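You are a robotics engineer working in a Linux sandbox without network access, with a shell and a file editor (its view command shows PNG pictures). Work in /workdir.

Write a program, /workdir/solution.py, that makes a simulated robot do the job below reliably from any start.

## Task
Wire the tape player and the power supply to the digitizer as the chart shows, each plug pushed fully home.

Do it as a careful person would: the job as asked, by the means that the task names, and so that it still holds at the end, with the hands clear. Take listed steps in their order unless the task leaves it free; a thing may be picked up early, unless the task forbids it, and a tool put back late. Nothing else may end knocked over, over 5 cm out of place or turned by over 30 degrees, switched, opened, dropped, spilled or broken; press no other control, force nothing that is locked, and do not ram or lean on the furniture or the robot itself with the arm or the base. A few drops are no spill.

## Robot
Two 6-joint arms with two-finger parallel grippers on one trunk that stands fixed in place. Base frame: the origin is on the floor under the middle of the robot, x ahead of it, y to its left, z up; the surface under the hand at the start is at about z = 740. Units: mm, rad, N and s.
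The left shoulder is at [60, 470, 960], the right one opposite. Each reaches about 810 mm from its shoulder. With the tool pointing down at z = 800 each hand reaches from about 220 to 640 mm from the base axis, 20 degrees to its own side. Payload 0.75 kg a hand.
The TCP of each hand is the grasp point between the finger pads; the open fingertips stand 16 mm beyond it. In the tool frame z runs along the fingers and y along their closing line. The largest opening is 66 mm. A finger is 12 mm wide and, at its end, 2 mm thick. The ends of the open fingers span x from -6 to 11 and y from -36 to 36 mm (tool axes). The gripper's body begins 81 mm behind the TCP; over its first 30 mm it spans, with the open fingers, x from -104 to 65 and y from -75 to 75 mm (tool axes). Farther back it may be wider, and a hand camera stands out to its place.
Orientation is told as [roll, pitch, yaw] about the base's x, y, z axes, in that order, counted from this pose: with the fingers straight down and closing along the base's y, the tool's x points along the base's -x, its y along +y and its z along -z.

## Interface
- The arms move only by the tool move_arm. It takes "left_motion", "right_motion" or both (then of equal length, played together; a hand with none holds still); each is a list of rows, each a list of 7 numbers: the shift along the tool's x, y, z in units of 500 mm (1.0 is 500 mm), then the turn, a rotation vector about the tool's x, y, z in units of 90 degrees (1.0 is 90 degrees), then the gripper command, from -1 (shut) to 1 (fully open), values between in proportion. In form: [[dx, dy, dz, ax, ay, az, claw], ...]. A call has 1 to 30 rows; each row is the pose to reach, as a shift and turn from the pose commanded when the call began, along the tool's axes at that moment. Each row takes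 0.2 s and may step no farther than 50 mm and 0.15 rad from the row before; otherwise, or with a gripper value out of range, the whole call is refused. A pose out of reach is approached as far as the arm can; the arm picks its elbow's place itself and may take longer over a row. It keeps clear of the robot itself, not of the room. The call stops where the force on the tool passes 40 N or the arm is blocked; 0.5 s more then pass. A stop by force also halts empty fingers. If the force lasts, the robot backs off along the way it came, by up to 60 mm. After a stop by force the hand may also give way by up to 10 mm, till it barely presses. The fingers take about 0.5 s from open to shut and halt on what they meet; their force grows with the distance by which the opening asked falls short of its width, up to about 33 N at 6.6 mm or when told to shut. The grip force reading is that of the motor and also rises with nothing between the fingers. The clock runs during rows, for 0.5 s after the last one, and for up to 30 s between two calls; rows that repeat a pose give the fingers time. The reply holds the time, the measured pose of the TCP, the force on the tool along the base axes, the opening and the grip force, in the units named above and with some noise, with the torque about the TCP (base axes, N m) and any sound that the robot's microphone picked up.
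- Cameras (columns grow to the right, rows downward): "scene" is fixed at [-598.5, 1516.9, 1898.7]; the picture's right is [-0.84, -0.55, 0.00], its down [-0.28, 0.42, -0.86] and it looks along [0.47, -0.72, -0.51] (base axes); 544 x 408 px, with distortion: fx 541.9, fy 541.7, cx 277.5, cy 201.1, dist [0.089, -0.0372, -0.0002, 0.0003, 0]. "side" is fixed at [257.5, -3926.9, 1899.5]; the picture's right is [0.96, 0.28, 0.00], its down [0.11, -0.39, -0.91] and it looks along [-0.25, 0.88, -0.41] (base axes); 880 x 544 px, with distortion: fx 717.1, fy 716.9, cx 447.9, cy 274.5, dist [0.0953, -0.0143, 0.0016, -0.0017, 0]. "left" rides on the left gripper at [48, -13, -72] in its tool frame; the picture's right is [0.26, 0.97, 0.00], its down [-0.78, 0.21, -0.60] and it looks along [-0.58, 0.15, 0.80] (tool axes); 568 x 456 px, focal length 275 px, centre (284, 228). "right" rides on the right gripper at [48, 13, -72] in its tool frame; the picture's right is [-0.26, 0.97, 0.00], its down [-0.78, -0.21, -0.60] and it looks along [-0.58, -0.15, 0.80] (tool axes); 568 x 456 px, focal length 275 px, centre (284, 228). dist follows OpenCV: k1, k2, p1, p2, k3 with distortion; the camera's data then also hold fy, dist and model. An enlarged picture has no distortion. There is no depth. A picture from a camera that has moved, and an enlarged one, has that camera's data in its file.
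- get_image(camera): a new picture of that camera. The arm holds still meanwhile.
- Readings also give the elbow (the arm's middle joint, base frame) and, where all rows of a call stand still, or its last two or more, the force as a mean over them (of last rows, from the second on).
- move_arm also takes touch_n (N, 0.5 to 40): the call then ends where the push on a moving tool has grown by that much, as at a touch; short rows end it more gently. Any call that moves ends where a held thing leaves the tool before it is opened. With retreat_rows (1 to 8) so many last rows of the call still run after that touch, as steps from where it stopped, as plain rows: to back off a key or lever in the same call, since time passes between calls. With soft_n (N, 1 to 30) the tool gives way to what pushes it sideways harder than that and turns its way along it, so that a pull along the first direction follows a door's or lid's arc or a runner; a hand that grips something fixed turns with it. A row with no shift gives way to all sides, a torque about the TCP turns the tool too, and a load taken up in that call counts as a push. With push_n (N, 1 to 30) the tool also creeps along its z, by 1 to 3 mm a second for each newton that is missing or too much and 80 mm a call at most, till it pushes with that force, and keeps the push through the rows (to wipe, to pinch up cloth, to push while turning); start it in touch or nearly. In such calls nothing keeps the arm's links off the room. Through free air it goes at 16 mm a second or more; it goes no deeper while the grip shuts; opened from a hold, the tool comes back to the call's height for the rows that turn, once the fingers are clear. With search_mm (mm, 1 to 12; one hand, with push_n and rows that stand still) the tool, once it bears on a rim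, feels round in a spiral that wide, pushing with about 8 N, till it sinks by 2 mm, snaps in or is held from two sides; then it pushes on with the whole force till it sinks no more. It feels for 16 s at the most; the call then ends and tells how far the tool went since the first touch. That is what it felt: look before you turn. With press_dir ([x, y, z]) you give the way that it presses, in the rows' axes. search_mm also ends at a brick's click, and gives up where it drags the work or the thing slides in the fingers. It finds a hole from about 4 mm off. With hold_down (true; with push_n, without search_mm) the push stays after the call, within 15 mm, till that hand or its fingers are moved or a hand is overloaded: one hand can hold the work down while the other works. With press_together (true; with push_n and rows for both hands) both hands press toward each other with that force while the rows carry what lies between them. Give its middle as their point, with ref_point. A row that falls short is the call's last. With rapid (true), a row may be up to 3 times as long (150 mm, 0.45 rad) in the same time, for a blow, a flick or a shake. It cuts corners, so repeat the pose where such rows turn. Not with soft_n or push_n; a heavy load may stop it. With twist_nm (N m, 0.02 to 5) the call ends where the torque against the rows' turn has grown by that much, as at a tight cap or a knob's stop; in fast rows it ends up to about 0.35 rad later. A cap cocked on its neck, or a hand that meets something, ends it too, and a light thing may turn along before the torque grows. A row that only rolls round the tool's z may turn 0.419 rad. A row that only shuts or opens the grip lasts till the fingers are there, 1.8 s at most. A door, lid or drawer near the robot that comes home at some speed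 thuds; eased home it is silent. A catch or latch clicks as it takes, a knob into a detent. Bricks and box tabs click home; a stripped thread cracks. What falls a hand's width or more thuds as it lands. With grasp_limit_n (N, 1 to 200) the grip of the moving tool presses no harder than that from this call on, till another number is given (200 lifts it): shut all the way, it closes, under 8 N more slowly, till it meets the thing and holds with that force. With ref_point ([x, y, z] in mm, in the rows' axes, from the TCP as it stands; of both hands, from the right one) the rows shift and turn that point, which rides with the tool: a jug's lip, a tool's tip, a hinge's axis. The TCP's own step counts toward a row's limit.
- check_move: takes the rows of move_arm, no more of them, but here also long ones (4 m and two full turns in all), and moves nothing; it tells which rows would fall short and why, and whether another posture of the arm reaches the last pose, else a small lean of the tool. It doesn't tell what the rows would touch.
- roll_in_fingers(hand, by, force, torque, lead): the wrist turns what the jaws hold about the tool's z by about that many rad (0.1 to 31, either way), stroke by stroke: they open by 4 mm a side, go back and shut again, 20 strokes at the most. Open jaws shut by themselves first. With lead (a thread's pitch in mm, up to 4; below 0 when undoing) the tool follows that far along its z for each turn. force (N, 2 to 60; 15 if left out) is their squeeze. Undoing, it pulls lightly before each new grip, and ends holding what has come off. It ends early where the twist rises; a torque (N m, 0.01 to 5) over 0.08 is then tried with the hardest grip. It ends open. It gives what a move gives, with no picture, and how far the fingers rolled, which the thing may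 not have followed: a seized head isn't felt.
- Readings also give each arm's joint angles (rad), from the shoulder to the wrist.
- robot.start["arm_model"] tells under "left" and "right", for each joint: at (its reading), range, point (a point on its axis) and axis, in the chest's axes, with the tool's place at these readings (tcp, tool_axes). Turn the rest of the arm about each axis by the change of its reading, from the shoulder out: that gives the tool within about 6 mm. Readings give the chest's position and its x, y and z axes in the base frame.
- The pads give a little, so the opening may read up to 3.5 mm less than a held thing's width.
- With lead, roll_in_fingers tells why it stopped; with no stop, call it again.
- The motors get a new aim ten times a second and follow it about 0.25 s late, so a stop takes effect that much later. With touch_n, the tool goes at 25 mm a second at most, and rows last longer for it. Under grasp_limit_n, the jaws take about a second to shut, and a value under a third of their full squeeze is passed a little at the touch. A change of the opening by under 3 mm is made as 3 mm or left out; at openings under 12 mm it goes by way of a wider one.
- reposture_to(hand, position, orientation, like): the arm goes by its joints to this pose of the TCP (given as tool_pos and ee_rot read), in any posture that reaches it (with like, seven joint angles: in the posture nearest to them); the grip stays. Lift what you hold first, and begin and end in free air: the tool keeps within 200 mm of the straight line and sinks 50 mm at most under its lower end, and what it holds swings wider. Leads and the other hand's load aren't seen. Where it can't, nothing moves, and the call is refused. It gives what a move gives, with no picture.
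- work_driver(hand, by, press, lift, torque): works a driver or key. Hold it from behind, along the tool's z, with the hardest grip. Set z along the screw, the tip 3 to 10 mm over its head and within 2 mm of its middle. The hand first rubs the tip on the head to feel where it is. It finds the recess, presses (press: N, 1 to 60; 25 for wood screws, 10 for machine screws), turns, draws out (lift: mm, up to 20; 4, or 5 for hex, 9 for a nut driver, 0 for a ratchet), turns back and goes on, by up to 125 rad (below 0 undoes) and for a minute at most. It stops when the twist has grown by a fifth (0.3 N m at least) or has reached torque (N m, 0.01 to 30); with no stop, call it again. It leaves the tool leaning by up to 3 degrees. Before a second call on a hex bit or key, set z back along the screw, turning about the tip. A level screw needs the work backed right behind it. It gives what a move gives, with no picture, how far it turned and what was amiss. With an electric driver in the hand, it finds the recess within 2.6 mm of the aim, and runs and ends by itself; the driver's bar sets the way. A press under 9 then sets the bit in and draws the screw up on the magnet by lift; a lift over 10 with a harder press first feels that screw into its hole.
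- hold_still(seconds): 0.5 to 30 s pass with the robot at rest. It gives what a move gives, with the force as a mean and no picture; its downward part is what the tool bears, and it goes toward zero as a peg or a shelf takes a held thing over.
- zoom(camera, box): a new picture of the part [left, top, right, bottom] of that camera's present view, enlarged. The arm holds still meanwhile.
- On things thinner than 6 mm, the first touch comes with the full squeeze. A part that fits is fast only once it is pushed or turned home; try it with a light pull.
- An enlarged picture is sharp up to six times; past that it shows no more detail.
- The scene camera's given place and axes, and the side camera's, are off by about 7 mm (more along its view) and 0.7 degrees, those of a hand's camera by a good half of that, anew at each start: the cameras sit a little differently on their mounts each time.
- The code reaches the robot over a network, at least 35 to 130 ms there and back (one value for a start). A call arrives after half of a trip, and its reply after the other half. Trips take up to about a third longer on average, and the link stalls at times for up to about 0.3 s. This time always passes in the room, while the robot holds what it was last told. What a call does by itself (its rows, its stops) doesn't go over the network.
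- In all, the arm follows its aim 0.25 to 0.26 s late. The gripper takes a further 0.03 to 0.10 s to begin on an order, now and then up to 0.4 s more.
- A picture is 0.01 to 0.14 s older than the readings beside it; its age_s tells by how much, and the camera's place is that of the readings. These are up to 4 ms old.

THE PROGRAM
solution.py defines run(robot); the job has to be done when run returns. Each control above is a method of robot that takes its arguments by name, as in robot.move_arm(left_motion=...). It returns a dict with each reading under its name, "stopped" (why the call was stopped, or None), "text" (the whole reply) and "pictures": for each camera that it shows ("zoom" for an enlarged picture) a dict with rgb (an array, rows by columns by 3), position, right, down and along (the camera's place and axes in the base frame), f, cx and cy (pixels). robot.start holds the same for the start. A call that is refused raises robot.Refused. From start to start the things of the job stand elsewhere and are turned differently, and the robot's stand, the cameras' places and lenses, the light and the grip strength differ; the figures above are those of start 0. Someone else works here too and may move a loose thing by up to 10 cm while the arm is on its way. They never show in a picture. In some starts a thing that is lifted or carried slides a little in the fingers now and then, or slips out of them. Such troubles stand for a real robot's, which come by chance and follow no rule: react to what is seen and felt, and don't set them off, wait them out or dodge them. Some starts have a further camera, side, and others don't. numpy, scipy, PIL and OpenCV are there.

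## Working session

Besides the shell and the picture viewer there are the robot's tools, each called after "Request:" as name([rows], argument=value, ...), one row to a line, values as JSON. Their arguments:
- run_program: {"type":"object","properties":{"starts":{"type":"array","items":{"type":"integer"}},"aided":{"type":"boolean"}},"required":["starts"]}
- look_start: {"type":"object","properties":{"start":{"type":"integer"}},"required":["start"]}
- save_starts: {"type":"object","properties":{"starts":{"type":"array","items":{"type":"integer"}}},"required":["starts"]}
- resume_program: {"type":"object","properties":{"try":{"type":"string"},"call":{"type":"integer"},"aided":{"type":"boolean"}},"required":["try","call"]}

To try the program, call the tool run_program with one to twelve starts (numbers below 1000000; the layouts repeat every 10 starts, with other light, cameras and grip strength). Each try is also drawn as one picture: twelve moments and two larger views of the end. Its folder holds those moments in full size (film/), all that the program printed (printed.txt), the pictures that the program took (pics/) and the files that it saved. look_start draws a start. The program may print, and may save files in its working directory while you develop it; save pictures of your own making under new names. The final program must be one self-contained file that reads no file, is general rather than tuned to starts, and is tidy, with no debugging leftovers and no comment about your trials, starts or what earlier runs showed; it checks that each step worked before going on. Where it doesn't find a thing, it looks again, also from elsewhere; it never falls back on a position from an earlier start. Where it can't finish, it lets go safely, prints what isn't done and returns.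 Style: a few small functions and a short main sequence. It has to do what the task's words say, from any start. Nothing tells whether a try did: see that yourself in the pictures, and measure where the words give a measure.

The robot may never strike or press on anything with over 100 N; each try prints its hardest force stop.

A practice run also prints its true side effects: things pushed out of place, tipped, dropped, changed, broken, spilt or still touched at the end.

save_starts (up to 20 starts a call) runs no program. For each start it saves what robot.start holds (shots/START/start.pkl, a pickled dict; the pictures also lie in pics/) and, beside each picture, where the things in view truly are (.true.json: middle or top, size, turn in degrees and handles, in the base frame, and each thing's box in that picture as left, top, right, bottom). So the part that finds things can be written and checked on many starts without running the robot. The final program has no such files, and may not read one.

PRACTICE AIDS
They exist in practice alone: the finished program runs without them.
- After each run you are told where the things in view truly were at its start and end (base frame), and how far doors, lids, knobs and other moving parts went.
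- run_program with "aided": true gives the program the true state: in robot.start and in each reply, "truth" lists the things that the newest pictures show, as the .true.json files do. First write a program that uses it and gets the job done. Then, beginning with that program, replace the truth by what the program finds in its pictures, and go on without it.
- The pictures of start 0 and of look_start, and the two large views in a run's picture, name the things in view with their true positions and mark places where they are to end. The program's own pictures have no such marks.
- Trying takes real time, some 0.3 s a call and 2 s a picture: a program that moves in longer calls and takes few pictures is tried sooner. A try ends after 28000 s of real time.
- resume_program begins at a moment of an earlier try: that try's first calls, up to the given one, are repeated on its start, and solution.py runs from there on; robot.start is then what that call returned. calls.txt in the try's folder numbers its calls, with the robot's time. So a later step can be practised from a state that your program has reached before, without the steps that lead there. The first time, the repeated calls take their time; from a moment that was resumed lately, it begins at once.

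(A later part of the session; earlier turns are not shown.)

```bash
cd /workdir && cat src/b_vision.py; cat dev/hook.py; cat tmp/lim.py; cat tmp/e23.py; cat dev/st2.py dev/seat.py dev/show.sh
```

```text
# ---------------------------------------------------------------- pictures

# Sections of a finger in the tool frame: z, least and most x, least and most y outward from its pad.
FINGER = [(15, -2, 8.3, .5, 2), (-30, -18, 15, 4.7, 25), (-42, -23, 21, 5.7, 36), (-62, -30, 24, 7, 40)]
FINGER_PIECES = np.array([[(x, y, z) for z, *sides in pair for x in sides[:2] for y in sides[2:]]
                          for pair in zip(FINGER, FINGER[1:])])


class View:
    """A picture of a hand camera with the joint readings at which it was taken."""

    def __init__(self, arm, picture):
        self.arm, self.rgb, self.f = arm, picture["rgb"], picture["f"]
        self.centre = np.array([picture["cx"], picture["cy"]]) - .5
        self.size = np.array(self.rgb.shape[1::-1])
        self.width = float(arm.read("grip_width"))
        self.q = arm.joint_readings()
        q = arm.solve(arm.stand @ camera_reading(picture) @ inv(arm.given_mount), self.q)
        if q is not None and np.abs(q - self.q).max() > .004:
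            self.q = q
        lab = cv2.cvtColor(self.rgb.astype(np.float32) / 255, cv2.COLOR_RGB2Lab)
        self.lab = cv2.GaussianBlur(lab, (0, 0), .8)
        self.clear = self.finger_free((-1, 1), 1.5)

    def tool(self):
        return self.arm.tool_at(self.q + self.arm.offset)

    def camera(self):
        return self.tool() @ self.arm.mount

    def pixels(self, points):
        """Pixels of points that are given in the camera's frame."""
        return np.clip(self.centre + self.f * points[..., :2] / np.maximum(points[..., 2:], 1.), -2e4, 2e4)

    def project(self, points):
        return self.pixels(carry(inv(self.camera()), points))

    def on_level(self, pixels, z):
        """Where the rays through these pixels meet the height z."""
        camera = self.camera()
        rays = np.insert((pixels - self.centre) / self.f, 2, 1, axis=-1) @ camera[:3, :3].T
        return camera[:3, 3] + rays * (camera[2, 3] - z) / np.maximum(-rays[..., 2:], 1e-3)

    def cover(self, solids):
        """Mask of what these convex solids hide."""
        mask = np.zeros(self.rgb.shape[:2], np.uint8)
        for points in solids:
            cv2.fillConvexPoly(mask, cv2.convexHull(self.project(points).astype(np.int32)), 1)
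        return mask

    def finger_free(self, sides, margin):
        """Mask of what shows past the fingers on these sides, with a margin in mm."""
        fingers = [carry(self.tool(), (piece + (0, self.width / 2, 0)) * (1, side, 1))
                   for piece in FINGER_PIECES for side in sides]
        distance = cv2.distanceTransform(1 - self.cover(fingers), cv2.DIST_L2, 3)
        return (distance > margin * self.f / 90).astype(np.uint8)

    def hide(self, solids):
        """Leave out what lies behind these solids."""
        self.clear = self.clear * (1 - cv2.dilate(self.cover(solids), np.ones((5, 5))))
        return self


def sample(image, pixels, how=cv2.INTER_LINEAR):
    """Values of an image at these pixels; zero outside of it."""
    grid = pixels.reshape(len(pixels), -1, 2).astype(np.float32)
    return cv2.remap(image, grid, None, how).reshape(pixels.shape[:-1] + image.shape[2:])


def find_edges(view, pixels, normals, reach):
    """For each pixel, how far along its normal the best edge lies, and how steep that is."""
    steps = np.arange(-np.ceil(reach) - 1, np.ceil(reach) + 1.1, .5)
    beside = np.array([-1.2, 0, 1.2])[:, None] * (normals[:, None, ::-1] * (1, -1))
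    grid = (pixels[:, None] + steps[:, None] * normals[:, None])[:, :, None] + beside[:, None]
    profile = sample(view.lab, np.clip(grid, 0, view.size - 1)).mean(axis=2)
    slope = np.linalg.norm(profile[:, 2:] - profile[:, :-2], axis=2)
    peak = (slope[:, 1:-1] >= slope[:, :-2]) & (slope[:, 1:-1] >= slope[:, 2:])
    k = np.argmax(np.sqrt(slope[:, 1:-1]) * peak * np.exp(-(steps[2:-2] / reach) ** 2), axis=1)
    left, top, right = (slope[np.arange(len(k)), k + i] for i in range(3))
    fine = np.clip(.25 * (right - left) / np.maximum(2 * top - left - right, 1e-6), -.25, .25)
    return steps[k + 2] + fine, top * peak.any(axis=1)


class Fit:
    """The pose of a thing in a view, from the edges of its outline.

    outline(eye) gives the edge points that show from there, with their directions and how
    true each is (mm). The pose stays near the guess by the standard deviations in play.
    """

    def __init__(self, view, outline, guess, play, reach, clear=None):
        clear = view.clear if clear is None else clear
        first = inv(view.camera()) @ guess
        self.view, self.relative = view, first
        self.info, self.count, self.quality = np.zeros((6, 6)), 0, 0.
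        blur = max(1., view.f / 500)
        for width in np.geomspace(max(reach, 2 * blur), 2 * blur, 7).tolist() + [2 * blur] * 2:
            points, tangents, slack = outline(inv(self.relative)[:3, 3])
            seen = carry(self.relative, points)
            keep = (seen[:, 2] > 30) & (np.abs(view.pixels(seen) - view.size / 2) < view.size / 2 - 4).all(axis=1)
            if keep.sum() > 5:
                keep &= sample(clear, view.pixels(seen), cv2.INTER_NEAREST) > 0
            if keep.sum() <= 5:
                self.info, self.count, self.quality = np.zeros((6, 6)), 0, 0.
                return
            points, tangents, slack, seen = points[keep], tangents[keep], slack[keep], seen[keep]
            pixels, scale = view.pixels(seen), view.f / seen[:, 2]
            along = unit(view.pixels(carry(self.relative, points + .1 * tangents)) - pixels)
            normals = along[:, ::-1] * (1, -1)
            offset, steep = find_edges(view, pixels, normals, width)
            push = np.c_[normals, -(normals * seen[:, :2]).sum(axis=1) / seen[:, 2]] * scale[:, None]
            push = push @ self.relative[:3, :3]
            J = np.hstack([push, np.cross(points, push)])
            noise = np.hypot(.4 * blur, slack * scale)
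            step, tolerance = np.zeros(6), np.maximum(noise, width / 4)
            pull = twist(inv(self.relative) @ first) / play ** 2
            for _ in range(4):
                miss = (offset - J @ step) / tolerance
                weight = np.clip(steep - 1, 0, 3) / 3 / (1 + miss ** 2) ** 2 / noise ** 2
                self.info = J.T @ (J * weight[:, None])
                step = np.linalg.solve(self.info + np.diag(play ** -2.), J.T @ (weight * offset) + pull)
            self.relative = moved(self.relative, step)
            self.good = (np.abs(offset - J @ step) < 1.6 * noise) & (steep > 1.5)
            self.points, self.count, self.quality = points, int(self.good.sum()), self.good.mean()

    def pose(self):
        return self.view.camera() @ self.relative

    def whitener(self, floor):
        """W such that W @ twist is the error in standard deviations, with at least this floor."""
        info = self.info - self.info @ np.linalg.solve(self.info + np.diag(floor ** -2.), self.info)
        values, vectors = np.linalg.eigh(info * np.outer(floor, floor))
        return np.sqrt(np.maximum(values, 0))[:, None] * vectors.T / floor


def tints(rgb):
    """How red, yellow and blue each pixel is, whatever its brightness."""
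    r, g, b = np.moveaxis(rgb.astype(np.float32), -1, 0)
    total = r + g + b + 30
    return {"red": (r - np.maximum(g, b)) / total, "yellow": (np.minimum(r, g) - b) / total,
            "blue": (b - r) / total}


# ======== development hooks
import pickle as _pickle, traceback as _tb, zlib as _zlib, time as _time
np.set_printoptions(precision=1, suppress=True, linewidth=220, legacy="1.25")
_LOG, _FITS, _NOTES, _CELLS, _OVER = [], [], [], [], []


def note(*a, fit=None, quiet=False):
    def f(x):
        if isinstance(x, (float, np.floating)): return round(float(x), 2)
        if isinstance(x, (list, tuple)): return type(x)(f(y) for y in x)
        return x
    if fit is not None and fit.count: _FITS.append((len(_LOG) - 1, fit.relative, fit.points, fit.good))
    if not quiet: _NOTES.append(" ".join([f"[{len(_LOG) - 1}]"] + [(x if isinstance(x, str) else " ".join(str(f(x)).replace("array", "").split())) for x in a]))


class _Late(BaseException):
    pass


class _Spy:
    def __init__(self, robot):
        self._r, self.start, self.Refused = robot, robot.start, robot.Refused
        _LOG.append(("start", {}, robot.start))

    def __getattr__(self, name):
        def call(**k):
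            if _OVER: raise _Late()
            o = getattr(self._r, name)(**k)
            c = _CELLS[-1] if _CELLS else None
            kept = dict(o, pictures={n: dict(p, rgb=cv2.imencode(".jpg", p["rgb"][..., ::-1], [cv2.IMWRITE_JPEG_QUALITY, 97, cv2.IMWRITE_JPEG_SAMPLING_FACTOR, cv2.IMWRITE_JPEG_SAMPLING_FACTOR_444])[1]) for n, p in (o.get("pictures") or {}).items()})
            _LOG.append((name, k, kept, c and dict(arms=[(a.offset.copy(), a.mount.copy(), a.aim.copy()) for a in c.arms], sag=[a.sag.copy() for a in c.arms], table=c.table, stand=c.arms[0].stand.copy(), boxes=[None if b.frame is None else b.frame.copy() for b in c.boxes], filled=[set(b.filled) for b in c.boxes], plugs=[(p.colour, p.frame, (p.crowded, p.covered)) for p in c.plugs])))
            if o.get("stopped"): note("!!", name, o.get("stopped"))
            if o.get("heard"): note("heard", o.get("heard"))
            if o.get("clock", 0) > globals().get("_LIMIT", 1600): _OVER.append(1)
            return o
        return call


_cell_init = Cell.__init__
def _init(self, robot):
    _cell_init(self, robot); _CELLS.append(self)
Cell.__init__ = _init
_run = run


def run(robot):
    try:
        _run(_Spy(robot))
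    except _Late:
        print("cut short")
    except Exception:
        _NOTES.append(_tb.format_exc()); raise
    finally:
        _pickle.dump(_LOG, open("log.pkl", "wb")); _pickle.dump(_FITS, open("fits.pkl", "wb"))
        open("notes.txt", "w").write("\n".join(_NOTES) + f"\ncpu {_time.process_time():.0f} s, {sum(e[0] in ('zoom', 'get_image') for e in _LOG)} pictures\n")
_LIMIT = 1450

_LIMIT = 570
def colours_due(cell):
    return {"yellow": ways_to_insert(cell, cell.digitizer, "yellow")}

def lead2(ins, shift, force, scale):
    arm, axes = ins.arm, ins.jack[:3, :3]
    q, J = arm.joints(), arm.jacobian(carry(ins.held, GRIPPED))
    change, (middle, band) = np.linalg.solve(J, np.r_[axes @ shift, 0, 0, 0]), arm.friction(q)
    edge = np.clip(change / np.linalg.norm(shift) / scale, -1, 1)
    return q + middle + edge * band + change + (axes @ force) @ J[:3] / STIFFNESS

def rapid(arm, path):
    units = np.r_[[500] * 3, [np.pi / 2] * 3]
    start, aims = inv(arm.tool_at(arm.aim)), np.array(path) - arm.offset
    rows = [[*twist(start @ arm.tool_at(q)) / units, -1] for q in aims]
    arm.call(arm.robot.move_arm, aims[-1], rapid=True, **{f"{arm.side}_motion": np.array(rows).tolist()})

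def variant(ins, k):
    arm, S = ins.arm, .003
    if k == 0:
        for firmer in range(3):
            if ins.tip()[0] > 7: break
            ins.push((2.5, 0, 0), [0, 0, 5 + firmer, 5 + firmer, 5 + firmer]); ins.look()
        F = [(2, 0), (4, 1), (7, 2), (12, 2), (16, 2), (16, 2), (6, 1), (4, 0), (4, 0)]
        parts = np.clip(np.arange(9) / 2 - .5, .001, 1)
        return [lead2(ins, np.array([2, 0, -.8]) * p, (f, 0, -l), .0005) for p, (f, l) in zip(parts, F)]
    if k == 1:
        return [lead2(ins, (s, 0, 0), (f, 0, 0), S) for s, f in ((3, 3), (6, 9), (9, 15), (9, 15), (9, 5), (9, 3))]
    end = [lead2(ins, (12, 0, 0), (3, 0, 0), S)] * 3
    if k == 2: return [lead2(ins, (70, 0, 0), (8, 0, 0), S)] + end
    if k == 3: return [lead2(ins, (105, 0, 0), (8, 0, 0), S), lead2(ins, (-10, 0, 0), (0, 0, 0), 1)] + end
    if k == 4: return [lead2(ins, (70, 0, -5), (8, 0, 0), S)] + end

def draw_out(self):
    for pull in (5, 9, 13, 17):
        self.push((-self.tip()[0] / 2 - 3, 0, 0), [0, -pull, -pull, -pull, 0, 0])
        if self.look() and not self.inside:
            return True
    return False

def drag_back(ins, home):
    for _ in range(2):
        s = (inv(home) @ ins.jack)[:3, 3]
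        if s[0] < 6 or not ins.inside: return
        back = (inv(ins.jack) @ home)[:3, 3] * min(1, 20 / s[0]); turn = np.clip(twist(inv(ins.jack) @ home)[5], -.05, .05)
        path = [ins.lead((0, 0, 2), (4, 0, 4)), ins.lead((0, 0, 3), (1, 0, 6))]
        path += [ins.lead(back * p + (0, 0, 3), (-4, 0, 6), (0, 0, turn * p)) for p in (.2, .5, .8, 1, 1)]
        path += [ins.lead(back + (0, 0, -1), (0, 0, 0), (0, 0, turn))] * 2
        j = ins.jack
        ins.arm.send(path)
        seen = ins.look()
        note("BACK", back[:2], "seen", seen, ins.tip(), "box", (twist(inv(j) @ ins.jack) / spread(1, 1))[[0, 1, 2, 5]])

def push_home(cell, ins):
    arm, home = ins.arm, ins.jack
    order = np.random.default_rng(int(cell.robot.start["left_tool_pos"][1] * 10)).permutation(5)
    for k in list(order) * 3:
        path = variant(ins, k)
        j, d0, heard, t0 = ins.jack, ins.tip(), len(arm.heard), arm.tool()
        a0 = np.degrees((inv(ins.jack) @ arm.tool() @ ins.held)[1:3, 0])
        try: rapid(arm, path)
        except Trouble as t: note("stopped", k, t); break
        moved_by = (arm.tool() - t0)[:3, 3] @ j[:3, :3]
        seen = ins.look()
        note("TAP", k, "snap" in arm.heard[heard:], "pop" in arm.heard[heard:], "from", d0, a0, "hand", moved_by, "seen", seen, ins.tip(), "box", (twist(inv(j) @ ins.jack) / spread(1, 1))[[0, 1, 5]])
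        if not seen: break
        drag_back(ins, home)
        if not ((not ins.inside or draw_out(ins)) and ins.enter()):
            note("no reentry"); break
    _OVER.append(1)
    return True
"st2.py RUNPREFIX: per stroke: final force, steps, shove, result"
import sys,re,glob
num=lambda s:[float(x) for x in re.findall(r'-?\d+\.?\d*(?:e-?\d+)?',s)]
for d in sorted(glob.glob(f'runs/{sys.argv[1]}_*')):
    T=open(d+'/notes.txt').read(); out=d.split('start')[1]+':'
    for m in re.finditer(r'\[(\d+)\] (JOB|AGAIN|push|TROUBLE|steady|!!|jab|heard|PULL|laying)(.*(?:\n   .*)*)',T):
        k,r=m[2],m[3]
        if k in('JOB','AGAIN'): out+=f" |{m[1]}{k[0]} {r.split()[0][0]}{'t' if 'tape' in r else 's' if 'supply' in r else '_' if 'False' in r else 'd'}{'L' if 'left' in r else 'R'}"
        elif k=='steady': out+=' H'
        elif k=='PULL': out+=f' |{m[1]}PULL{r.split()[0][0]}'
        elif k=='laying': out+=' lay'
        elif k=='jab': out+=f' j{num(r)[0]:.0f}'
        elif k=='heard': out+='*' if r.strip()=='snap' and out[-3:-2]=='j' else '' if r.strip()=='snap' else ' '+r.strip().upper()
        elif k=='push':
            L=r.split('\n'); b=[num(l.split('box')[1])[0] for l in L if 'box' in l]
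            out+=f" {'+' if 'True' in L[0] else '-'}F{num(L[0])[0]:.0f}s{b[-1] if b else 0:.0f}"
        elif k=='TROUBLE': out+=' !lie' if 'does not lie' in r else ' !'+r[:28].strip()
    print(out+('  CRASH' if 'Traceback' in T else ''))
"seat.py RUNPREFIX: true gaps at the end (aided runs) beside the last measured ones"
import sys,pickle,glob,re,numpy as np
J={'tape player':(250,{'red':-30,'white':-75,'yellow':-120}),'digitizer':(140,{'yellow':75,'white':30,'red':-15,'black':-80}),'power supply':(140,{'black':0})}
for D in sorted(glob.glob(f'runs/{sys.argv[1]}_*')):
    log=pickle.load(open(D+'/log.pkl','rb')); T=open(D+'/notes.txt').read(); box={}; plugs=[]
    for e in log[-60:]:
        for t in e[2].get('truth') or []:
            if t['name'] in J: box[t['name']]=t
            if t['name'].endswith('plug'): plugs.append(t)
    out=D.split('start')[1]
    for n,(d,js) in J.items():
        if n not in box: continue
        a=np.radians(box[n]['yaw']+90); x=np.array([np.cos(a),np.sin(a)]); y=np.array([-x[1],x[0]]); f=np.array(box[n]['centre'][:2])-d/2*x
        for c,u in js.items():
            P=[p for p in plugs if p['name'].startswith(c) and np.linalg.norm(p['centre'][:2]-(f+u*y))<30]
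            m=re.findall(rf'gap {n} {c} \S+ \S+ \S+ \S+ \[ ?(\S+)',T)
            out+=f" {n[0]}{c[0]} "+(f"{-(P[-1]['centre'][:2]-f)@x-(14.35 if c=='black' else 12):4.1f}" if P else '  --')+(f"/{-float(m[-1]):4.1f}" if m else '/  --')
    print(out)
show () 
{ 
    python3 - "$@" <<'EOF'
import sys,re
T=open(f'/workdir/runs/{sys.argv[1]}/notes.txt').read()
P=re.findall(r'\[\d+\] push.*(?:\n   .*)*',T)
for k in sys.argv[2:]: print(re.sub(r' +',' ',P[int(k)]))
EOF

}
```

```bash
cd /workdir && ls runs | tail -30 && python3 dev/seat.py 043 && python3 dev/st2.py 043 && cat tmp/t41.py
```

```text
042_start40
042_start41
042_start42
042_start43
042_start44
042_start45
042_start46
042_start47
042_start49
042_start52
042_start55
042_start98
043_start108
043_start50
043_start51
043_start53
043_start54
043_start56
043_start59
043_start62
043_start63
043_start64
043_start65
043_start67
044_start108
044_start18
044_start28
044_start45
044_start48
044_start55
108 tr   --/  -- tw   --/  -- ty   --/  -- dy -0.2/ 4.9 dw -0.4/  -- dr -0.6/  -- db  1.0/ 4.5 pb   --/  --
50 tr  0.6/ 0.2 tw  0.1/ 0.1 ty  0.7/ 0.6 dy -0.3/ 0.3 dw  0.5/ 1.6 dr  0.3/ 0.9 db  0.1/-0.4 pb -0.1/-0.3
51 tr  0.5/ 0.2 tw  0.7/ 0.4 ty -0.1/ 0.5 dy  0.9/ 0.3 dw  0.9/ 0.1 dr  1.0/ 0.5 db  0.0/-0.6 pb -0.7/-0.2
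53 tr  0.1/ 0.3 tw -0.6/ 1.2 ty -0.7/ 1.6 dy -0.6/ 0.7 dw  1.2/ 1.6 dr  0.2/-0.2 db  0.7/-0.2 pb  0.6/ 0.1
54 tr  0.0/ 0.4 tw -0.6/ 1.0 ty -0.5/ 1.1 dy  0.1/-0.3 dw  0.2/-0.1 dr  0.3/-0.5 db  0.5/-0.5 pb -0.1/-0.3
56 tr  0.1/ 0.8 tw -0.3/ 0.6 ty  0.3/ 0.5 dy  0.6/ 1.4 dw  1.2/ 1.8 dr  1.0/ 0.3 db  1.3/ 0.2 pb  0.2/-0.6
59 tr  0.5/ 0.5 tw  0.7/ 1.4 ty -1.1/ 0.3 dy  1.6/ 1.2 dw  0.1/-0.0 dr  0.5/ 0.6 db -0.1/-0.3 pb  1.7/ 0.7
62 tr -0.1/ 1.7 tw -1.2/ 1.0 ty -0.0/ 1.7 dy -0.0/ 0.0 dw  0.3/ 1.1 dr -0.1/-0.4 db -0.1/-0.6 pb -0.1/-0.8
63 tr  0.1/ 5.1 tw  0.0/ 0.9 ty -0.9/ 2.5 dy  0.4/ 0.6 dw  0.2/ 0.3 dr -0.7/-0.4 db  0.1/-0.1 pb  0.1/-0.9
64 tr  1.4/ 1.9 tw  0.8/ 1.4 ty  0.2/ 1.2 dy -0.0/-0.2 dw  0.2/ 0.3 dr -0.2/-0.5 db  0.6/-0.6 pb  0.0/-0.2
65 tr  0.5/ 1.0 tw  0.1/ 0.9 ty  0.5/ 3.0 dy  1.8/ 0.5 dw  0.9/ 0.5 dr  0.7/-0.6 db  2.3/ 1.8 pb  0.2/-0.5
67 tr -0.4/ 0.2 tw  0.2/ 0.6 ty -0.1/ 0.4 dy  0.7/ 0.8 dw  0.5/ 0.6 dr  0.3/-0.1 db  3.1/ 1.8 pb  0.7/-0.6
108: |91J ydR -F10s9 -F11s8 -F8s8 |192A ydR -F11s12 -F9s6 +F13s4 |277J bdR -F10s6 -F11s6 -F12s6 |396A bdR -F11s6 |432J wdR +F12s9 |527J rdR +F13s11
50: |101J ydL H +F12s0 |158J bdR H +F16s0 |218J wdR +F12s5 |299PULLr |331J rdR H +F12s0 |394J bsR +F13s1 |444PULLy |462J ytL +F14s0 |517J wtL -F20s0 |567J rtL +F16s0
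51: |73J ydR +F13s2 |132J bdR H +F12s7 |198J wdR +F11s7 |258J rdR H +F12s0 |318J bsR +F13s0 |368J ytL +F14s0 |427J rtL +F15s0 |475J wtL +F14s2
53: |85J bdL H +F6s0 |133J wdL H +F18s1 |201PULLy |233PULLy |256J ydL H -F16s0 j20 j24* |342J rdR lay !the red plug is not held we |370J rdR H +F15s0 |439J bsR !lie |467J ytL -F12s0 j20* |534J wtL +F16s0 |592J rtL +F8s0 |707PULLb !the fingers missed the blac |788PULLb |817J bsL H +F14s1
54: |89J ydL H +F16s0 |160J wdR +F12s14 |230J rdR +F12s1 |298PULLb |326J b_L lay |352J bdR H +F13s3 |405J ytL -F12s0 j20* |460J bsR +F15s0 |506J wtL !lie |513J wtL +F14s-0 |562J rtL -F12s0 j20 j24*
56: |85J ydR +F12s2 |152J bdR H +F13s2 |213J wdR -F16s15 |293A wdR H +F8s0 |332J rdR H +F18s0 |394J bsR +F12s4 |447J ytL !lie |451J ytL !the fingers shut to 2.1 mm |467J ytL +F13s-0 |516J wtL +F13s0 |566J rtL +F15s1
59: |87J ydL H +F11s0 |165J bdR H +F14s0 |229J wdR +F13s9 |309J rdR H +F10s0 |374J bsR !lie |410J ytL +F13s0 |465J wtL +F11s1 |518J rtL +F11s0 |598J bsR +F12s5
62: |116J ydR +F13s2 |195J wdL H -F12s1 j20* |275J rdR H +F15s0 |357J bdR H +F13s1 |417J ytL -F14s0 j20* |470J wtL -F16s0 j20* |530J rtL -F16s0 j20* |659PULLb |684J bsR +F13s2
63: |85J bdL H +F9s1 |144J wdL H -F22s0 j20 j24* |224PULLy |247J ydL H -F18s0 j20 j24 j27* |321J rdR -F10s18 |378A rdR H +F15s-0 |422J bsR +F14s-0 |465J ytL -F18s1 j20* |516J wtL -F16s1 j20 j24* |580J rtL -F17s1 j20 j24 !stopped in row 7 (left hand |640A rtL -F16s0 j20* |669A ytL -F14s-0
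64: |89J ydL lay !the yellow plug can't go in |118J ydR -F12s14 |166A ydL H +F11s0 |212J bdR H -F16s15 lay !the black plug did not go i |353J bdR H +F14s1 |421J wdR +F12s9 |488J rdR +F12s2 |546J ytL -F22s0 j20* |596J bsR +F13s1 |655J wtL -F16s0 j20* |708J rtL +F17s-0
65: |114J ydL H -F15s0 j20 j24* |223J wdL H +F14s0 |302J rdR +F12s2 |390J bdR H +F15s2 |465J ytL -F16s0 j20* |529J wtL -F13s1 j20 j24* !stopped in row 7 (left hand |592J b_L lay |629J bsR !lie |636PULLb !the fingers missed the blac |649J bsR !the fingers shut to 13.3 mm |664J rtL -F17s0 j20* |755PULLb !stopped in row 1 (right han |766J bsR !lie |775J bsR lay !stopped in row 15 (right ha |801J bsR +F13s2 |861A ytL +F12s0
67: |75J bdR H +F15s0 |145J ydL H +F13s0 |213J wdR +F10s5 |276J rdR H +F16s1 |377J bsR +F11s-0 |422J ytL +F15s0 |480J wtL +F13s3 |533J rtL +F15s1
import sys,glob,re,numpy as np
for D in sorted(glob.glob('runs/043_*')):
    T=open(D+'/notes.txt').read(); out=D.split('start')[1]; last={}
    for blk in re.split(r'(?=\[\d+\] (?:JOB|AGAIN))',T)[1:]:
        h=blk.split('\n')[0]; c=re.search('red|white|yellow|black',h)[0]; b=re.search('tape player|digitizer|power supply',h)
        tips=re.findall(r'\] tip \[ ?(\S+)',blk)
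        if b and tips: last[b[0],c]=(float(tips[-1])-(9.5 if c=='black' else 14.2), 'S' if 'snap' in blk else 'n', 'j' if 'jab' in blk else '')
    for (n,c),(t,s,j) in sorted(last.items()):
        m=re.findall(rf'gap {n} {c} \S+ \S+ \S+ \S+ \[ ?(\S+)',T)
        out+=f" {n[0]}{c[0]}{s}{j or ' '}{-t:4.1f}/"+(f"{-float(m[-1]):4.1f}" if m else '  --')
    print(out)
```

```bash
cd /workdir && python3 tmp/t41.py; source dev/show.sh; show 043_start65 3; show 043_start67 0; show 043_start59 0 7; grep -n "heard" runs/043_start67/notes.txt | head; grep -n "snap" runs/043_start59/notes.txt | head -3
```

```text
108 dbn  0.6/ 4.5 drS  0.2/  -- dwS  0.6/  -- dyS  0.7/ 4.9
50 dbS -0.8/-0.4 drS  1.8/ 0.9 dwS  1.4/ 1.6 dyS  0.6/ 0.3 pbn -0.5/-0.3 trS  1.1/ 0.2 twn  0.6/ 0.1 tyS  0.2/ 0.6
51 dbS -0.1/-0.6 drS  1.0/ 0.5 dwS  0.8/ 0.1 dyS -0.0/ 0.3 pbS -0.4/-0.2 trS  0.3/ 0.2 twS  0.3/ 0.4 tyS  0.5/ 0.5
53 dbS  1.0/-0.2 drS -0.3/-0.2 dwS  1.7/ 1.6 dySj-0.2/ 0.7 pbS  2.6/ 0.1 trS  2.7/ 0.3 twS -0.0/ 1.2 tySj-0.0/ 1.6
54 dbn -1.7/-0.5 drS -1.1/-0.5 dwS -0.4/-0.1 dyS -0.3/-0.3 pbS -0.2/-0.3 trSj 1.1/ 0.4 twS  0.7/ 1.0 tySj 0.4/ 1.1
56 dbS -0.1/ 0.2 drS  0.3/ 0.3 dwS  2.1/ 1.8 dyS  0.5/ 1.4 pbS -0.5/-0.6 trS  1.3/ 0.8 twn  0.1/ 0.6 tyS  0.2/ 0.5
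59 dbS -1.3/-0.3 drS  1.2/ 0.6 dwS  0.2/-0.0 dyS  1.9/ 1.2 pbS  4.2/ 0.7 trS  1.3/ 0.5 twS  2.3/ 1.4 tyS  0.2/ 0.3
62 dbS -2.3/-0.6 drS -0.9/-0.4 dwSj 1.1/ 1.1 dyS -0.0/ 0.0 pbS -1.8/-0.8 trSj 2.1/ 1.7 twSj-0.0/ 1.0 tySj 0.9/ 1.7
63 dbS  2.0/-0.1 drS -1.9/-0.4 dwSj 1.2/ 0.3 dySj 0.5/ 0.6 pbS -1.7/-0.9 trSj 2.0/ 5.1 twSj 0.3/ 0.9 tyn  0.3/ 2.5
64 dbS -3.4/-0.6 drS -1.1/-0.5 dwS  0.1/ 0.3 dyS -0.6/-0.2 pbS -1.7/-0.2 trS  1.8/ 1.9 twSj 1.4/ 1.4 tySj 0.2/ 1.2
65 dbS -3.0/ 1.8 drS -0.0/-0.6 dwS -0.1/ 0.5 dySj-0.3/ 0.5 pbS -1.2/-0.5 trSj 1.2/ 1.0 twSj 2.9/ 0.9 tyn  0.1/ 3.0
67 dbn -0.3/ 1.8 drS -0.5/-0.1 dwS  0.1/ 0.6 dyS -0.3/ 0.8 pbn -0.0/-0.6 trS  0.3/ 0.2 twS  1.9/ 0.6 tyS  0.2/ 0.4
[452] push 15.0 1.0 14.32 True 
 F4.0 [0. 0.2] d3.8 e[-0. -1.2] R3 
 F4.0 [ 0. -0.7] d4.3 e[-0.1 -0.6] R5 SEEN [4.2 0. 0.1] ang [0.5 0. ] box [ 0.5 0.1 -0.1] 
 F4.0 [ 0. -0.7] d4.6 e[0.2 0.4] R3 
 F4.0 [ 0. -0.7] d4.7 e[0.1 0.4] R3 
 F6.0 [ 0. -0.6] d5.2 e[0. 0.2] R5 SEEN [ 5.3 -0.3 -0.5] ang [-0.2 -0.4] box [ 0.4 0.2 -0.1] 
 F6.0 [ 0. -0.6] d5.6 e[ 0.1 -0.2] R8 
 F8.0 [ 0. -0.6] d6.9 e[0.1 1.1] R8 SEEN [ 6.6 -0.3 -1. ] ang [0.2 0.5] box [ 0.4 0.3 -0.1] 
 F8.0 [ 0. -0.6] d6.8 e[0.2 0.2] R10 
 F9.0 [ 0. -0.6] d7.2 e[0.2 0.2] R11 
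 F9.0 [ 0. -0.6] d7.3 e[0.1 0.3] R12 
 F10.0 [ 0. -0.6] d7.3 e[0.1 0.2] R13 
 F11.0 [ 0. -0.6] d7.6 e[0.2 0.2] R12 SEEN [ 7.3 -0.3 -0.8] ang [0.1 0.5] box [0.5 0.1 0. ] 
 F11.0 [ 0. -0.6] d7.5 e[0. 0.1] R15 
 F12.0 [ 0. -0.6] d7.8 e[0.1 0.2] R13 
 F13.0 [ 0. -0.6] d8.3 e[0.1 0.1] R15 SEEN [ 8.3 -0.2 -0.8] ang [0.1 1.1] box [ 1. -0. 0.1] 
 F13.0 [ 0. -0.4] d9.4 e[-0.1 0.3] R15 SEEN [ 8.6 -0.3 -0.9] ang [-0.1 0.9] box [1.8 0.1 0.3] 
 F13.0 [ 0. -0.2] d8.8 e[0. 0.3] R17 
 F14.0 [ 0. -0.2] d8.8 e[0. 0.3] R18 
 F15.0 [ 0. -0.2] d14.3 e[ 0.4 -0. ] R15
[128] push 15.41 1.24 9.35 True 
 F4.0 [0. 0.4] d5.4 e[0.1 0.8] R6 SEEN [ 5.3 -0.1 -0.6] ang [-0.1 1.7] box [ 0.4 -0.1 0.1] 
 F4.0 [0. 0.9] d5.3 e[-0.2 0.9] R7 
 F4.7 [0. 1.5] d5.3 e[-0.2 0.8] R7 
 F5.3 [0. 1.5] d5.4 e[-0.1 0.5] R11 
 F6.0 [0. 1.5] d5.4 e[-0.1 0.5] R11 
 F8.0 [0. 1.5] d5.7 e[-0.1 0.4] R18 
 F9.2 [0. 1.5] d5.7 e[-0.1 0.3] R17 
 F10.5 [0. 1.5] d5.9 e[-0.2 0.1] R16 
 F11.7 [0. 1.5] d6.2 e[-0.2 0. ] R21 SEEN [ 6.6 -0.1 -0.6] ang [0.4 0.7] box [ 0.2 0.2 -0. ] 
 F11.7 [0. 1.5] d7.1 e[ 0.1 -0.1] R21 
 F11.7 [0. 1.5] d7.3 e[ 0. -0.2] R21 
 F12.9 [0. 1.5] d7.4 e[ 0. -0.1] R22 SEEN [ 7.9 -0.2 -0.8] ang [0.2 0.4] box [0.3 0.2 0.1] 
 F12.9 [0. 1.5] d8.1 e[0.1 0.1] R24 
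 F14.2 [0. 1.5] d8.5 e[ 0. -0.1] R20 
 F15.4 [0. 1.5] d9.6 e[ 0.3 -0.4] R21 SEEN [ 9.4 -0.3 -1. ] ang [ 0.3 -0.8] box [0.5 0.1 0.1]
[155] push 11.0 1.0 12.08 True 
 F4.0 [0. 0.] d7.7 e[-0.1 0.1] R4 SEEN [7.4 0.1 0.3] ang [-0.9 -0.7] box [-0.2 0.1 0.5] 
 F4.0 [-0.2 -0.1] d7.5 e[-0.5 -0.2] R12 
 F4.7 [-0.4 -0.1] d7.5 e[-0.3 -0.3] R16 
 F6.7 [-0.4 -0.1] d7.9 e[-0.3 -0.3] R11 
 F6.7 [-0.4 -0.1] d7.9 e[-0.4 -0.2] R13 
 F8.7 [-0.5 -0.1] d8.5 e[-0.7 -0.2] R19 SEEN [8. 0.5 0.1] ang [-0.7 -1.2] box [-0.1 -0. 0.6] 
 F8.7 [-0.6 -0.5] d8.1 e[-0.2 -0.8] R21 
 F9.0 [-0.6 -0.9] d8.3 e[-0.1 -0.7] R12 
 F9.3 [-0.6 -1.3] d8.5 e[ 0.2 -0.7] R22 
 F9.7 [-0.6 -1.7] d8.7 e[ 0.2 -0.7] R20 SEEN [ 8.7 -0. 0.3] ang [-0.3 -1.4] box [-0.2 0.2 0.6] 
 F9.7 [-0.6 -2.2] d8.9 e[-0. -0.8] R13 
 F10.0 [-0.6 -2.7] d9.0 e[-0.1 -0.7] R18 
 F10.3 [-0.6 -3.1] d9.4 e[-0.3 -0.6] R14 SEEN [ 9.1 -0. 0.1] ang [-0.2 -1.6] box [0.2 0.4 0.6] 
 F10.3 [-0.6 -3.7] d9.2 e[-0.1 -1. ] R14 
 F10.7 [-0.6 -4. ] d9.4 e[-0. -0.9] R17 
 F11.0 [-0.6 -4. ] d12.1 e[-0.4 -0.6] R16
[642] push 11.72 1.91 8.15 True 
 F4.0 [0. 0.] d4.8 e[0.4 0.3] R11 
 F6.0 [0.1 0. ] d4.8 e[0.3 0.3] R12 
 F8.0 [0.1 0. ] d5.2 e[0.1 0.4] R14 
 F9.9 [0.1 0.1] d5.7 e[0.1 0.4] R14 SEEN [ 5.2 -0.1 0. ] ang [0.3 0.8] box [ 0.6 0.1 -0. ] 
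 F9.9 [0.1 0.1] d5.8 e[0.1 0.5] R16 
 F9.9 [0.1 0.3] d7.8 e[ 1.2 -0.3] R9 SEEN [ 4.6 -0. 0.1] ang [-0.2 0.3] box [ 2.9 -0.9 0.4] 
 F8.9 [ 0.1 -2.2] d5.0 e[0.1 0.6] R14 
 F8.9 [ 0.1 -2.2] d5.0 e[0. 0.7] R17 
 F10.8 [ 0.1 -2.2] d5.2 e[-0. 0.7] R18 
 F12.7 [ 0.1 -2.2] d6.9 e[0.3 0.8] R15 SEEN [4.9 0. 0.1] ang [-0.2 0.1] box [ 5. -1.2 0.5] 
 F11.7 [ 0.1 -4.7] d5.6 e[0.1 0.2] R20 
 F11.7 [ 0.1 -4.7] d8.2 e[0.2 0.1] R14
71:[203] heard snap
107:[266] heard snap
153:[362] heard snap
219:[475] heard snap
259:[528] heard snap
294:[581] heard snap
39:[155] heard snap
73:[209] heard snap
117:[299] heard snap
```

```bash
cd /workdir && cat dev/fits.py; for s in 65 63 62; do grep -n "\] gap" runs/043_start$s/notes.txt; done
```

```text
# fits.py run_dir first last [cols scale] : pictures of the log with the logged fits drawn
exec(open('/workdir/dev/off.py').read())
D='/workdir/runs/'+sys.argv[1]; log=pickle.load(open(D+'/log.pkl','rb')); F=pickle.load(open(D+'/fits.pkl','rb'))
want=eval('['+sys.argv[2]+']'); want=[j for w in want for j in (w if isinstance(w,range) else [w])]
ims=[];lab=[]
for i in want:
    if i>=len(log) or log[i][0] not in('zoom','get_image'): continue
    p=pic(log[i][2]); im=cv2.resize((255*(p['rgb']/255.)**.75).astype(np.uint8),None,fx=2,fy=2)
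    for j,rel,pts,good in F:
        if j!=i: continue
        c=carry(rel,pts); px=np.array([p['cx'],p['cy']])+p['f']*c[:,:2]/c[:,2:]
        for u,g in zip(px,good): cv2.circle(im,tuple(np.round(u*8-2).astype(int)),10,(0,255,0) if g else (255,0,255),-1,cv2.LINE_AA,2)
    ims.append(im); lab.append(str(i))
mont(ims,'/workdir/tmp/m0.png',int(sys.argv[3]) if len(sys.argv)>3 else 4,scale=float(sys.argv[4]) if len(sys.argv)>4 else .8,labels=lab)
321:[592] gap tape player white 100 0.89 84 0.94 [-0.9 0.2 0.6 -0. -0.2 -0.2]
393:[736] gap power supply black 107 0.82 12 0.14 [ 1. -0.4 0. -0. -0.5 0.1]
394:[738] gap power supply black 108 0.86 12 0.14 [ 0.8 -0.1 0. -0. -0.4 -0.3]
395:[740] gap power supply black 101 0.77 12 0.14 [ 0.9 0. 0. 0. -0.7 0.5]
453:[853] gap: box unclear 37 0.32
455:[857] gap tape player red 120 0.99 87 0.99 [-1. -0.1 0.2 -0. 1.5 1.5]
456:[859] gap tape player white 89 0.96 88 0.99 [-0.9 -0.1 0.6 0. 0.7 0.4]
457:[861] gap tape player yellow 95 0.9 83 0.93 [-3.2 -0.5 0.8 0. 1. 2.8]
459:[863] gap tape player yellow 89 0.9 85 0.96 [-3. -0.5 0.7 0. 1.1 2.7]
471:[886] gap: box unclear 15 0.13
473:[890] gap digitizer yellow 87 0.84 87 1.0 [-0.5 0. -0.3 -0. 1.5 0.3]
474:[892] gap: box unclear 67 0.64
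476:[896] gap digitizer white 80 0.83 75 0.86 [-0.5 -0. 0.2 0. 1.9 0.6]
477:[898] gap digitizer red 86 0.72 83 0.94 [ 0.6 0.1 -0.8 -0. -1.2 -0.1]
478:[900] gap digitizer black 78 0.81 59 0.68 [-1.8 0.1 -0.2 0. -6.2 -1.3]
479:[902] gap power supply black 79 0.75 77 0.88 [ 0.5 -0.1 -0.5 0. -1.6 -0.7]
186:[378] gap digitizer red 76 0.77 86 0.99 [-4.5 0.2 -0.7 0. -1.2 -0.4]
188:[380] gap digitizer red 88 0.79 87 0.99 [-4.5 0.4 -0.7 -0. -1. -0.4]
359:[640] gap tape player red 84 0.94 85 0.96 [-5.5 0.6 0.5 -0. 0.4 -1. ]
361:[642] gap tape player red 90 0.94 83 0.93 [-5.1 0.5 0.3 -0. -0. -0.9]
375:[667] gap tape player white 69 0.92 85 0.97 [-0.9 -0.1 0.5 0. 1. 0.1]
376:[669] gap tape player yellow 107 0.92 86 0.96 [-2.5 0.1 0.6 -0. 2. -0.2]
378:[671] gap tape player yellow 92 0.92 60 0.67 [-2.5 -0.3 0.4 0.1 -1. -1.8]
389:[691] gap digitizer yellow 131 0.95 90 1.0 [-0.6 -0. 0.3 -0. 1.1 0.2]
390:[695] gap digitizer white 85 0.71 74 0.85 [-0.3 -0. 0.1 0. 1.1 -0.2]
391:[697] gap digitizer red 83 0.78 81 0.92 [ 0.4 0.1 -0.5 -0. -0.4 0.2]
392:[699] gap digitizer black 88 0.88 81 0.92 [ 0.1 0.3 -0.8 0. -2.4 -1.6]
393:[701] gap power supply black 82 0.81 79 0.9 [ 0.9 -0.1 -0. -0. -5.9 1.1]
315:[605] gap power supply black 110 0.83 12 0.14 [ 1.1 -0.1 0.1 -0. -0.5 0.7]
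316:[607] gap power supply black 111 0.87 12 0.14 [ 1. -0. 0. 0. -0.6 0.1]
317:[609] gap power supply black 92 0.71 11 0.13 [ 1. 0.1 0. -0. -0.8 -0.1]
354:[734] gap tape player red 85 0.93 84 0.94 [-1.7 -0.2 0.4 -0. 1.5 0.6]
355:[736] gap tape player white 77 0.99 81 0.9 [-1. -0.2 0.5 0. 0.6 -0.3]
356:[738] gap tape player yellow 88 0.94 84 0.94 [-1.7 -0.1 0.6 -0. 1.1 1.1]
357:[742] gap digitizer yellow 86 0.77 83 0.94 [-0. -0.3 -0.6 -0. 0.5 1.2]
358:[744] gap digitizer white 70 0.73 76 0.86 [-1.1 0.1 0.2 0. 1.6 0.3]
359:[746] gap digitizer red 101 0.85 82 0.93 [ 0.4 0.1 -0.5 0. -0.6 0.2]
360:[748] gap digitizer black 94 0.94 75 0.85 [ 0.6 -0.1 -0.8 0. -2.3 -0.4]
361:[750] gap power supply black 86 0.82 81 0.92 [ 0.8 -0.2 -0. -0. -6.7 0.3]
```

```bash
cd /workdir && python3 dev/fits.py 043_start65 "857,861,863,900" 2 .7 && cp tmp/m0.png tmp/m1.png && python3 dev/fits.py 043_start62 "734,738,744,748" 2 .7
```

```text
(no output)
```

View /workdir/tmp/m1.png

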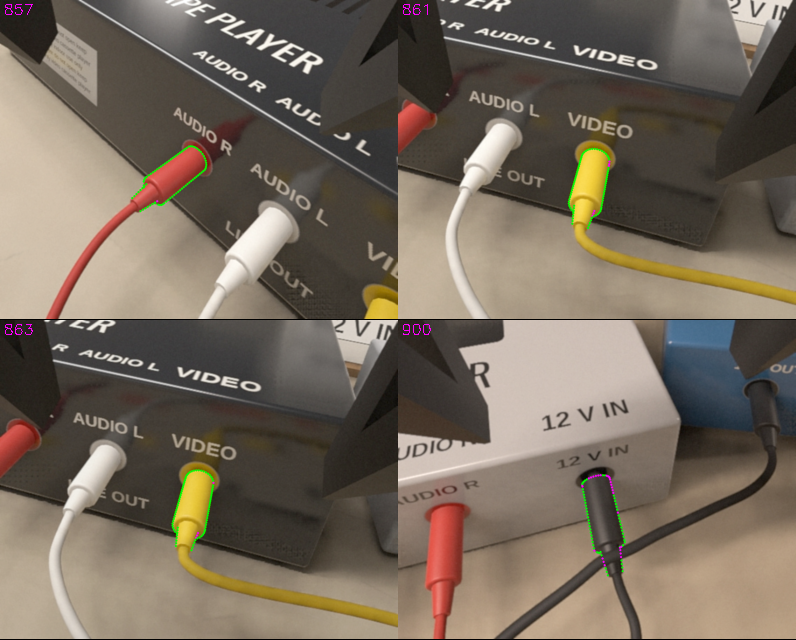

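View /workdir/tmp/m0.png

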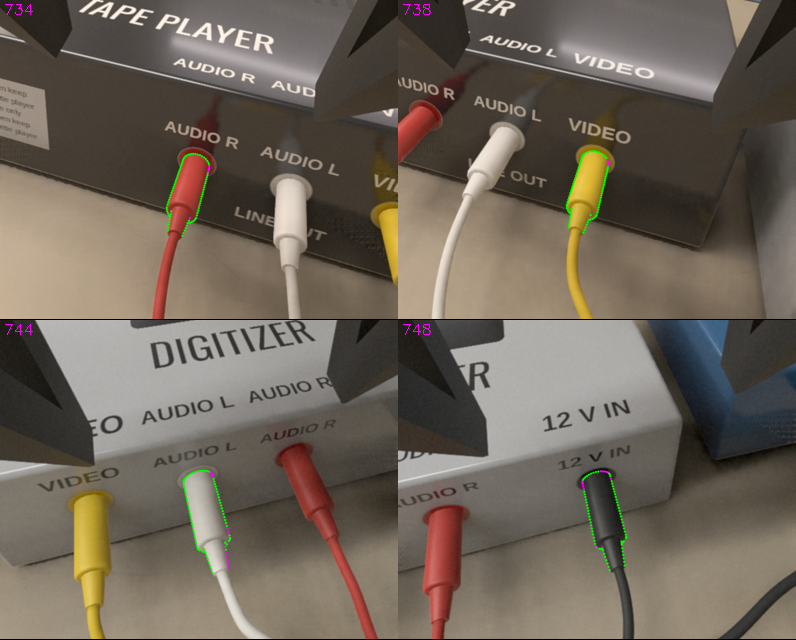

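```bash
cd /workdir && grep -n "\] tip\|\] held\|heard" runs/043_start64/notes.txt | awk -F'[][]' '$2>395 && $2<421' ; echo; grep -n "\] tip\|\] held\|heard" runs/043_start65/notes.txt | awk -F'[][]' '$2>440 && $2<465'; echo;  grep -n "\] tip\|\] held\|heard" runs/043_start67/notes.txt | awk -F'[][]' '$2>95 && $2<135'
```

```text
183:[397] tip [ 8.6 -0.4 -1. ] 47 0.96 [ 0.2 -0.1 0.1 0. ]
184:[401] heard snap
198:[403] tip [12.9 -0.4 -1.3] 42 0.91 [ 0.6 -0. -0.1 0.3]

213:[443] tip [ 7.3 -0.3 -0.8] 44 0.92 [ 0.1 -0.2 0. 0.1]
214:[447] tip [ 8.3 -0.2 -0.8] 45 0.94 [ 0.5 -0.1 -0.1 0.1]
215:[449] tip [ 8.6 -0.3 -0.9] 44 0.92 [0.8 0.1 0.1 0.2]
216:[452] heard snap
237:[454] tip [12.5 -0.3 -1.4] 41 0.91 [ 1.6 -0.4 0.2 0.5]

21:[96] tip [-1.5 -0. -1.4] 39 1.0 [-1.4 0.3 0.4 -0. ]
22:[101] tip [-3.1 0.6 0.8] 40 0.98 [-0.3 -0. -0.1 0. ]
23:[103] tip [ 2.3 0. -0.3] 41 1.0 [ 0.4 -0.2 0.1 0.1]
24:[105] tip [ 4. 0. -0.3] 41 1.0 [-0. 0.1 -0.2 -0. ]
26:[111] tip [ 5.3 -0.1 -0.6] 39 0.97 [ 0.4 -0.1 -0.1 0.1]
27:[120] tip [ 6.6 -0.1 -0.6] 39 0.97 [-0.3 0.3 -0. -0.1]
28:[124] tip [ 7.9 -0.2 -0.8] 38 0.97 [ 0.1 0. -0. 0.1]
29:[128] tip [ 9.4 -0.3 -1. ] 38 1.0 [ 0.2 -0.1 0.2 0.1]
46:[130] tip [ 9.8 -0.1 -1.1] 35 0.97 [ 0.1 -0.4 -0. -0.1]
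```

```bash
cd /workdir && python3 dev/fits.py 043_start67 "105,120,124,130" 2 1.0 && cp tmp/m0.png tmp/m1.png && python3 dev/fits.py 043_start64 "380,390,397,403" 2 1.0;  grep -n "\] tip\|\] held\|heard" runs/043_start64/notes.txt | awk -F'[][]' '$2>375 && $2<404'
```

```text
177:[378] tip [-2.6 0.2 -0.3] 50 1.0 [-0.2 -0.1 0.1 -0. ]
178:[380] tip [ 3.9 -0.2 -0.7] 47 0.94 [0. 0.1 0.1 0.1]
180:[387] tip [ 4.4 -0.4 -0.7] 50 1.0 [ 0.3 -0.1 -0.2 0. ]
181:[390] tip [ 5.9 -0.5 -0.8] 49 1.0 [ 0.1 -0.2 -0.2 0.1]
182:[393] tip [ 7.1 -0.4 -1. ] 47 0.94 [ 0.2 0.1 -0.1 0. ]
183:[397] tip [ 8.6 -0.4 -1. ] 47 0.96 [ 0.2 -0.1 0.1 0. ]
184:[401] heard snap
198:[403] tip [12.9 -0.4 -1.3] 42 0.91 [ 0.6 -0. -0.1 0.3]
```

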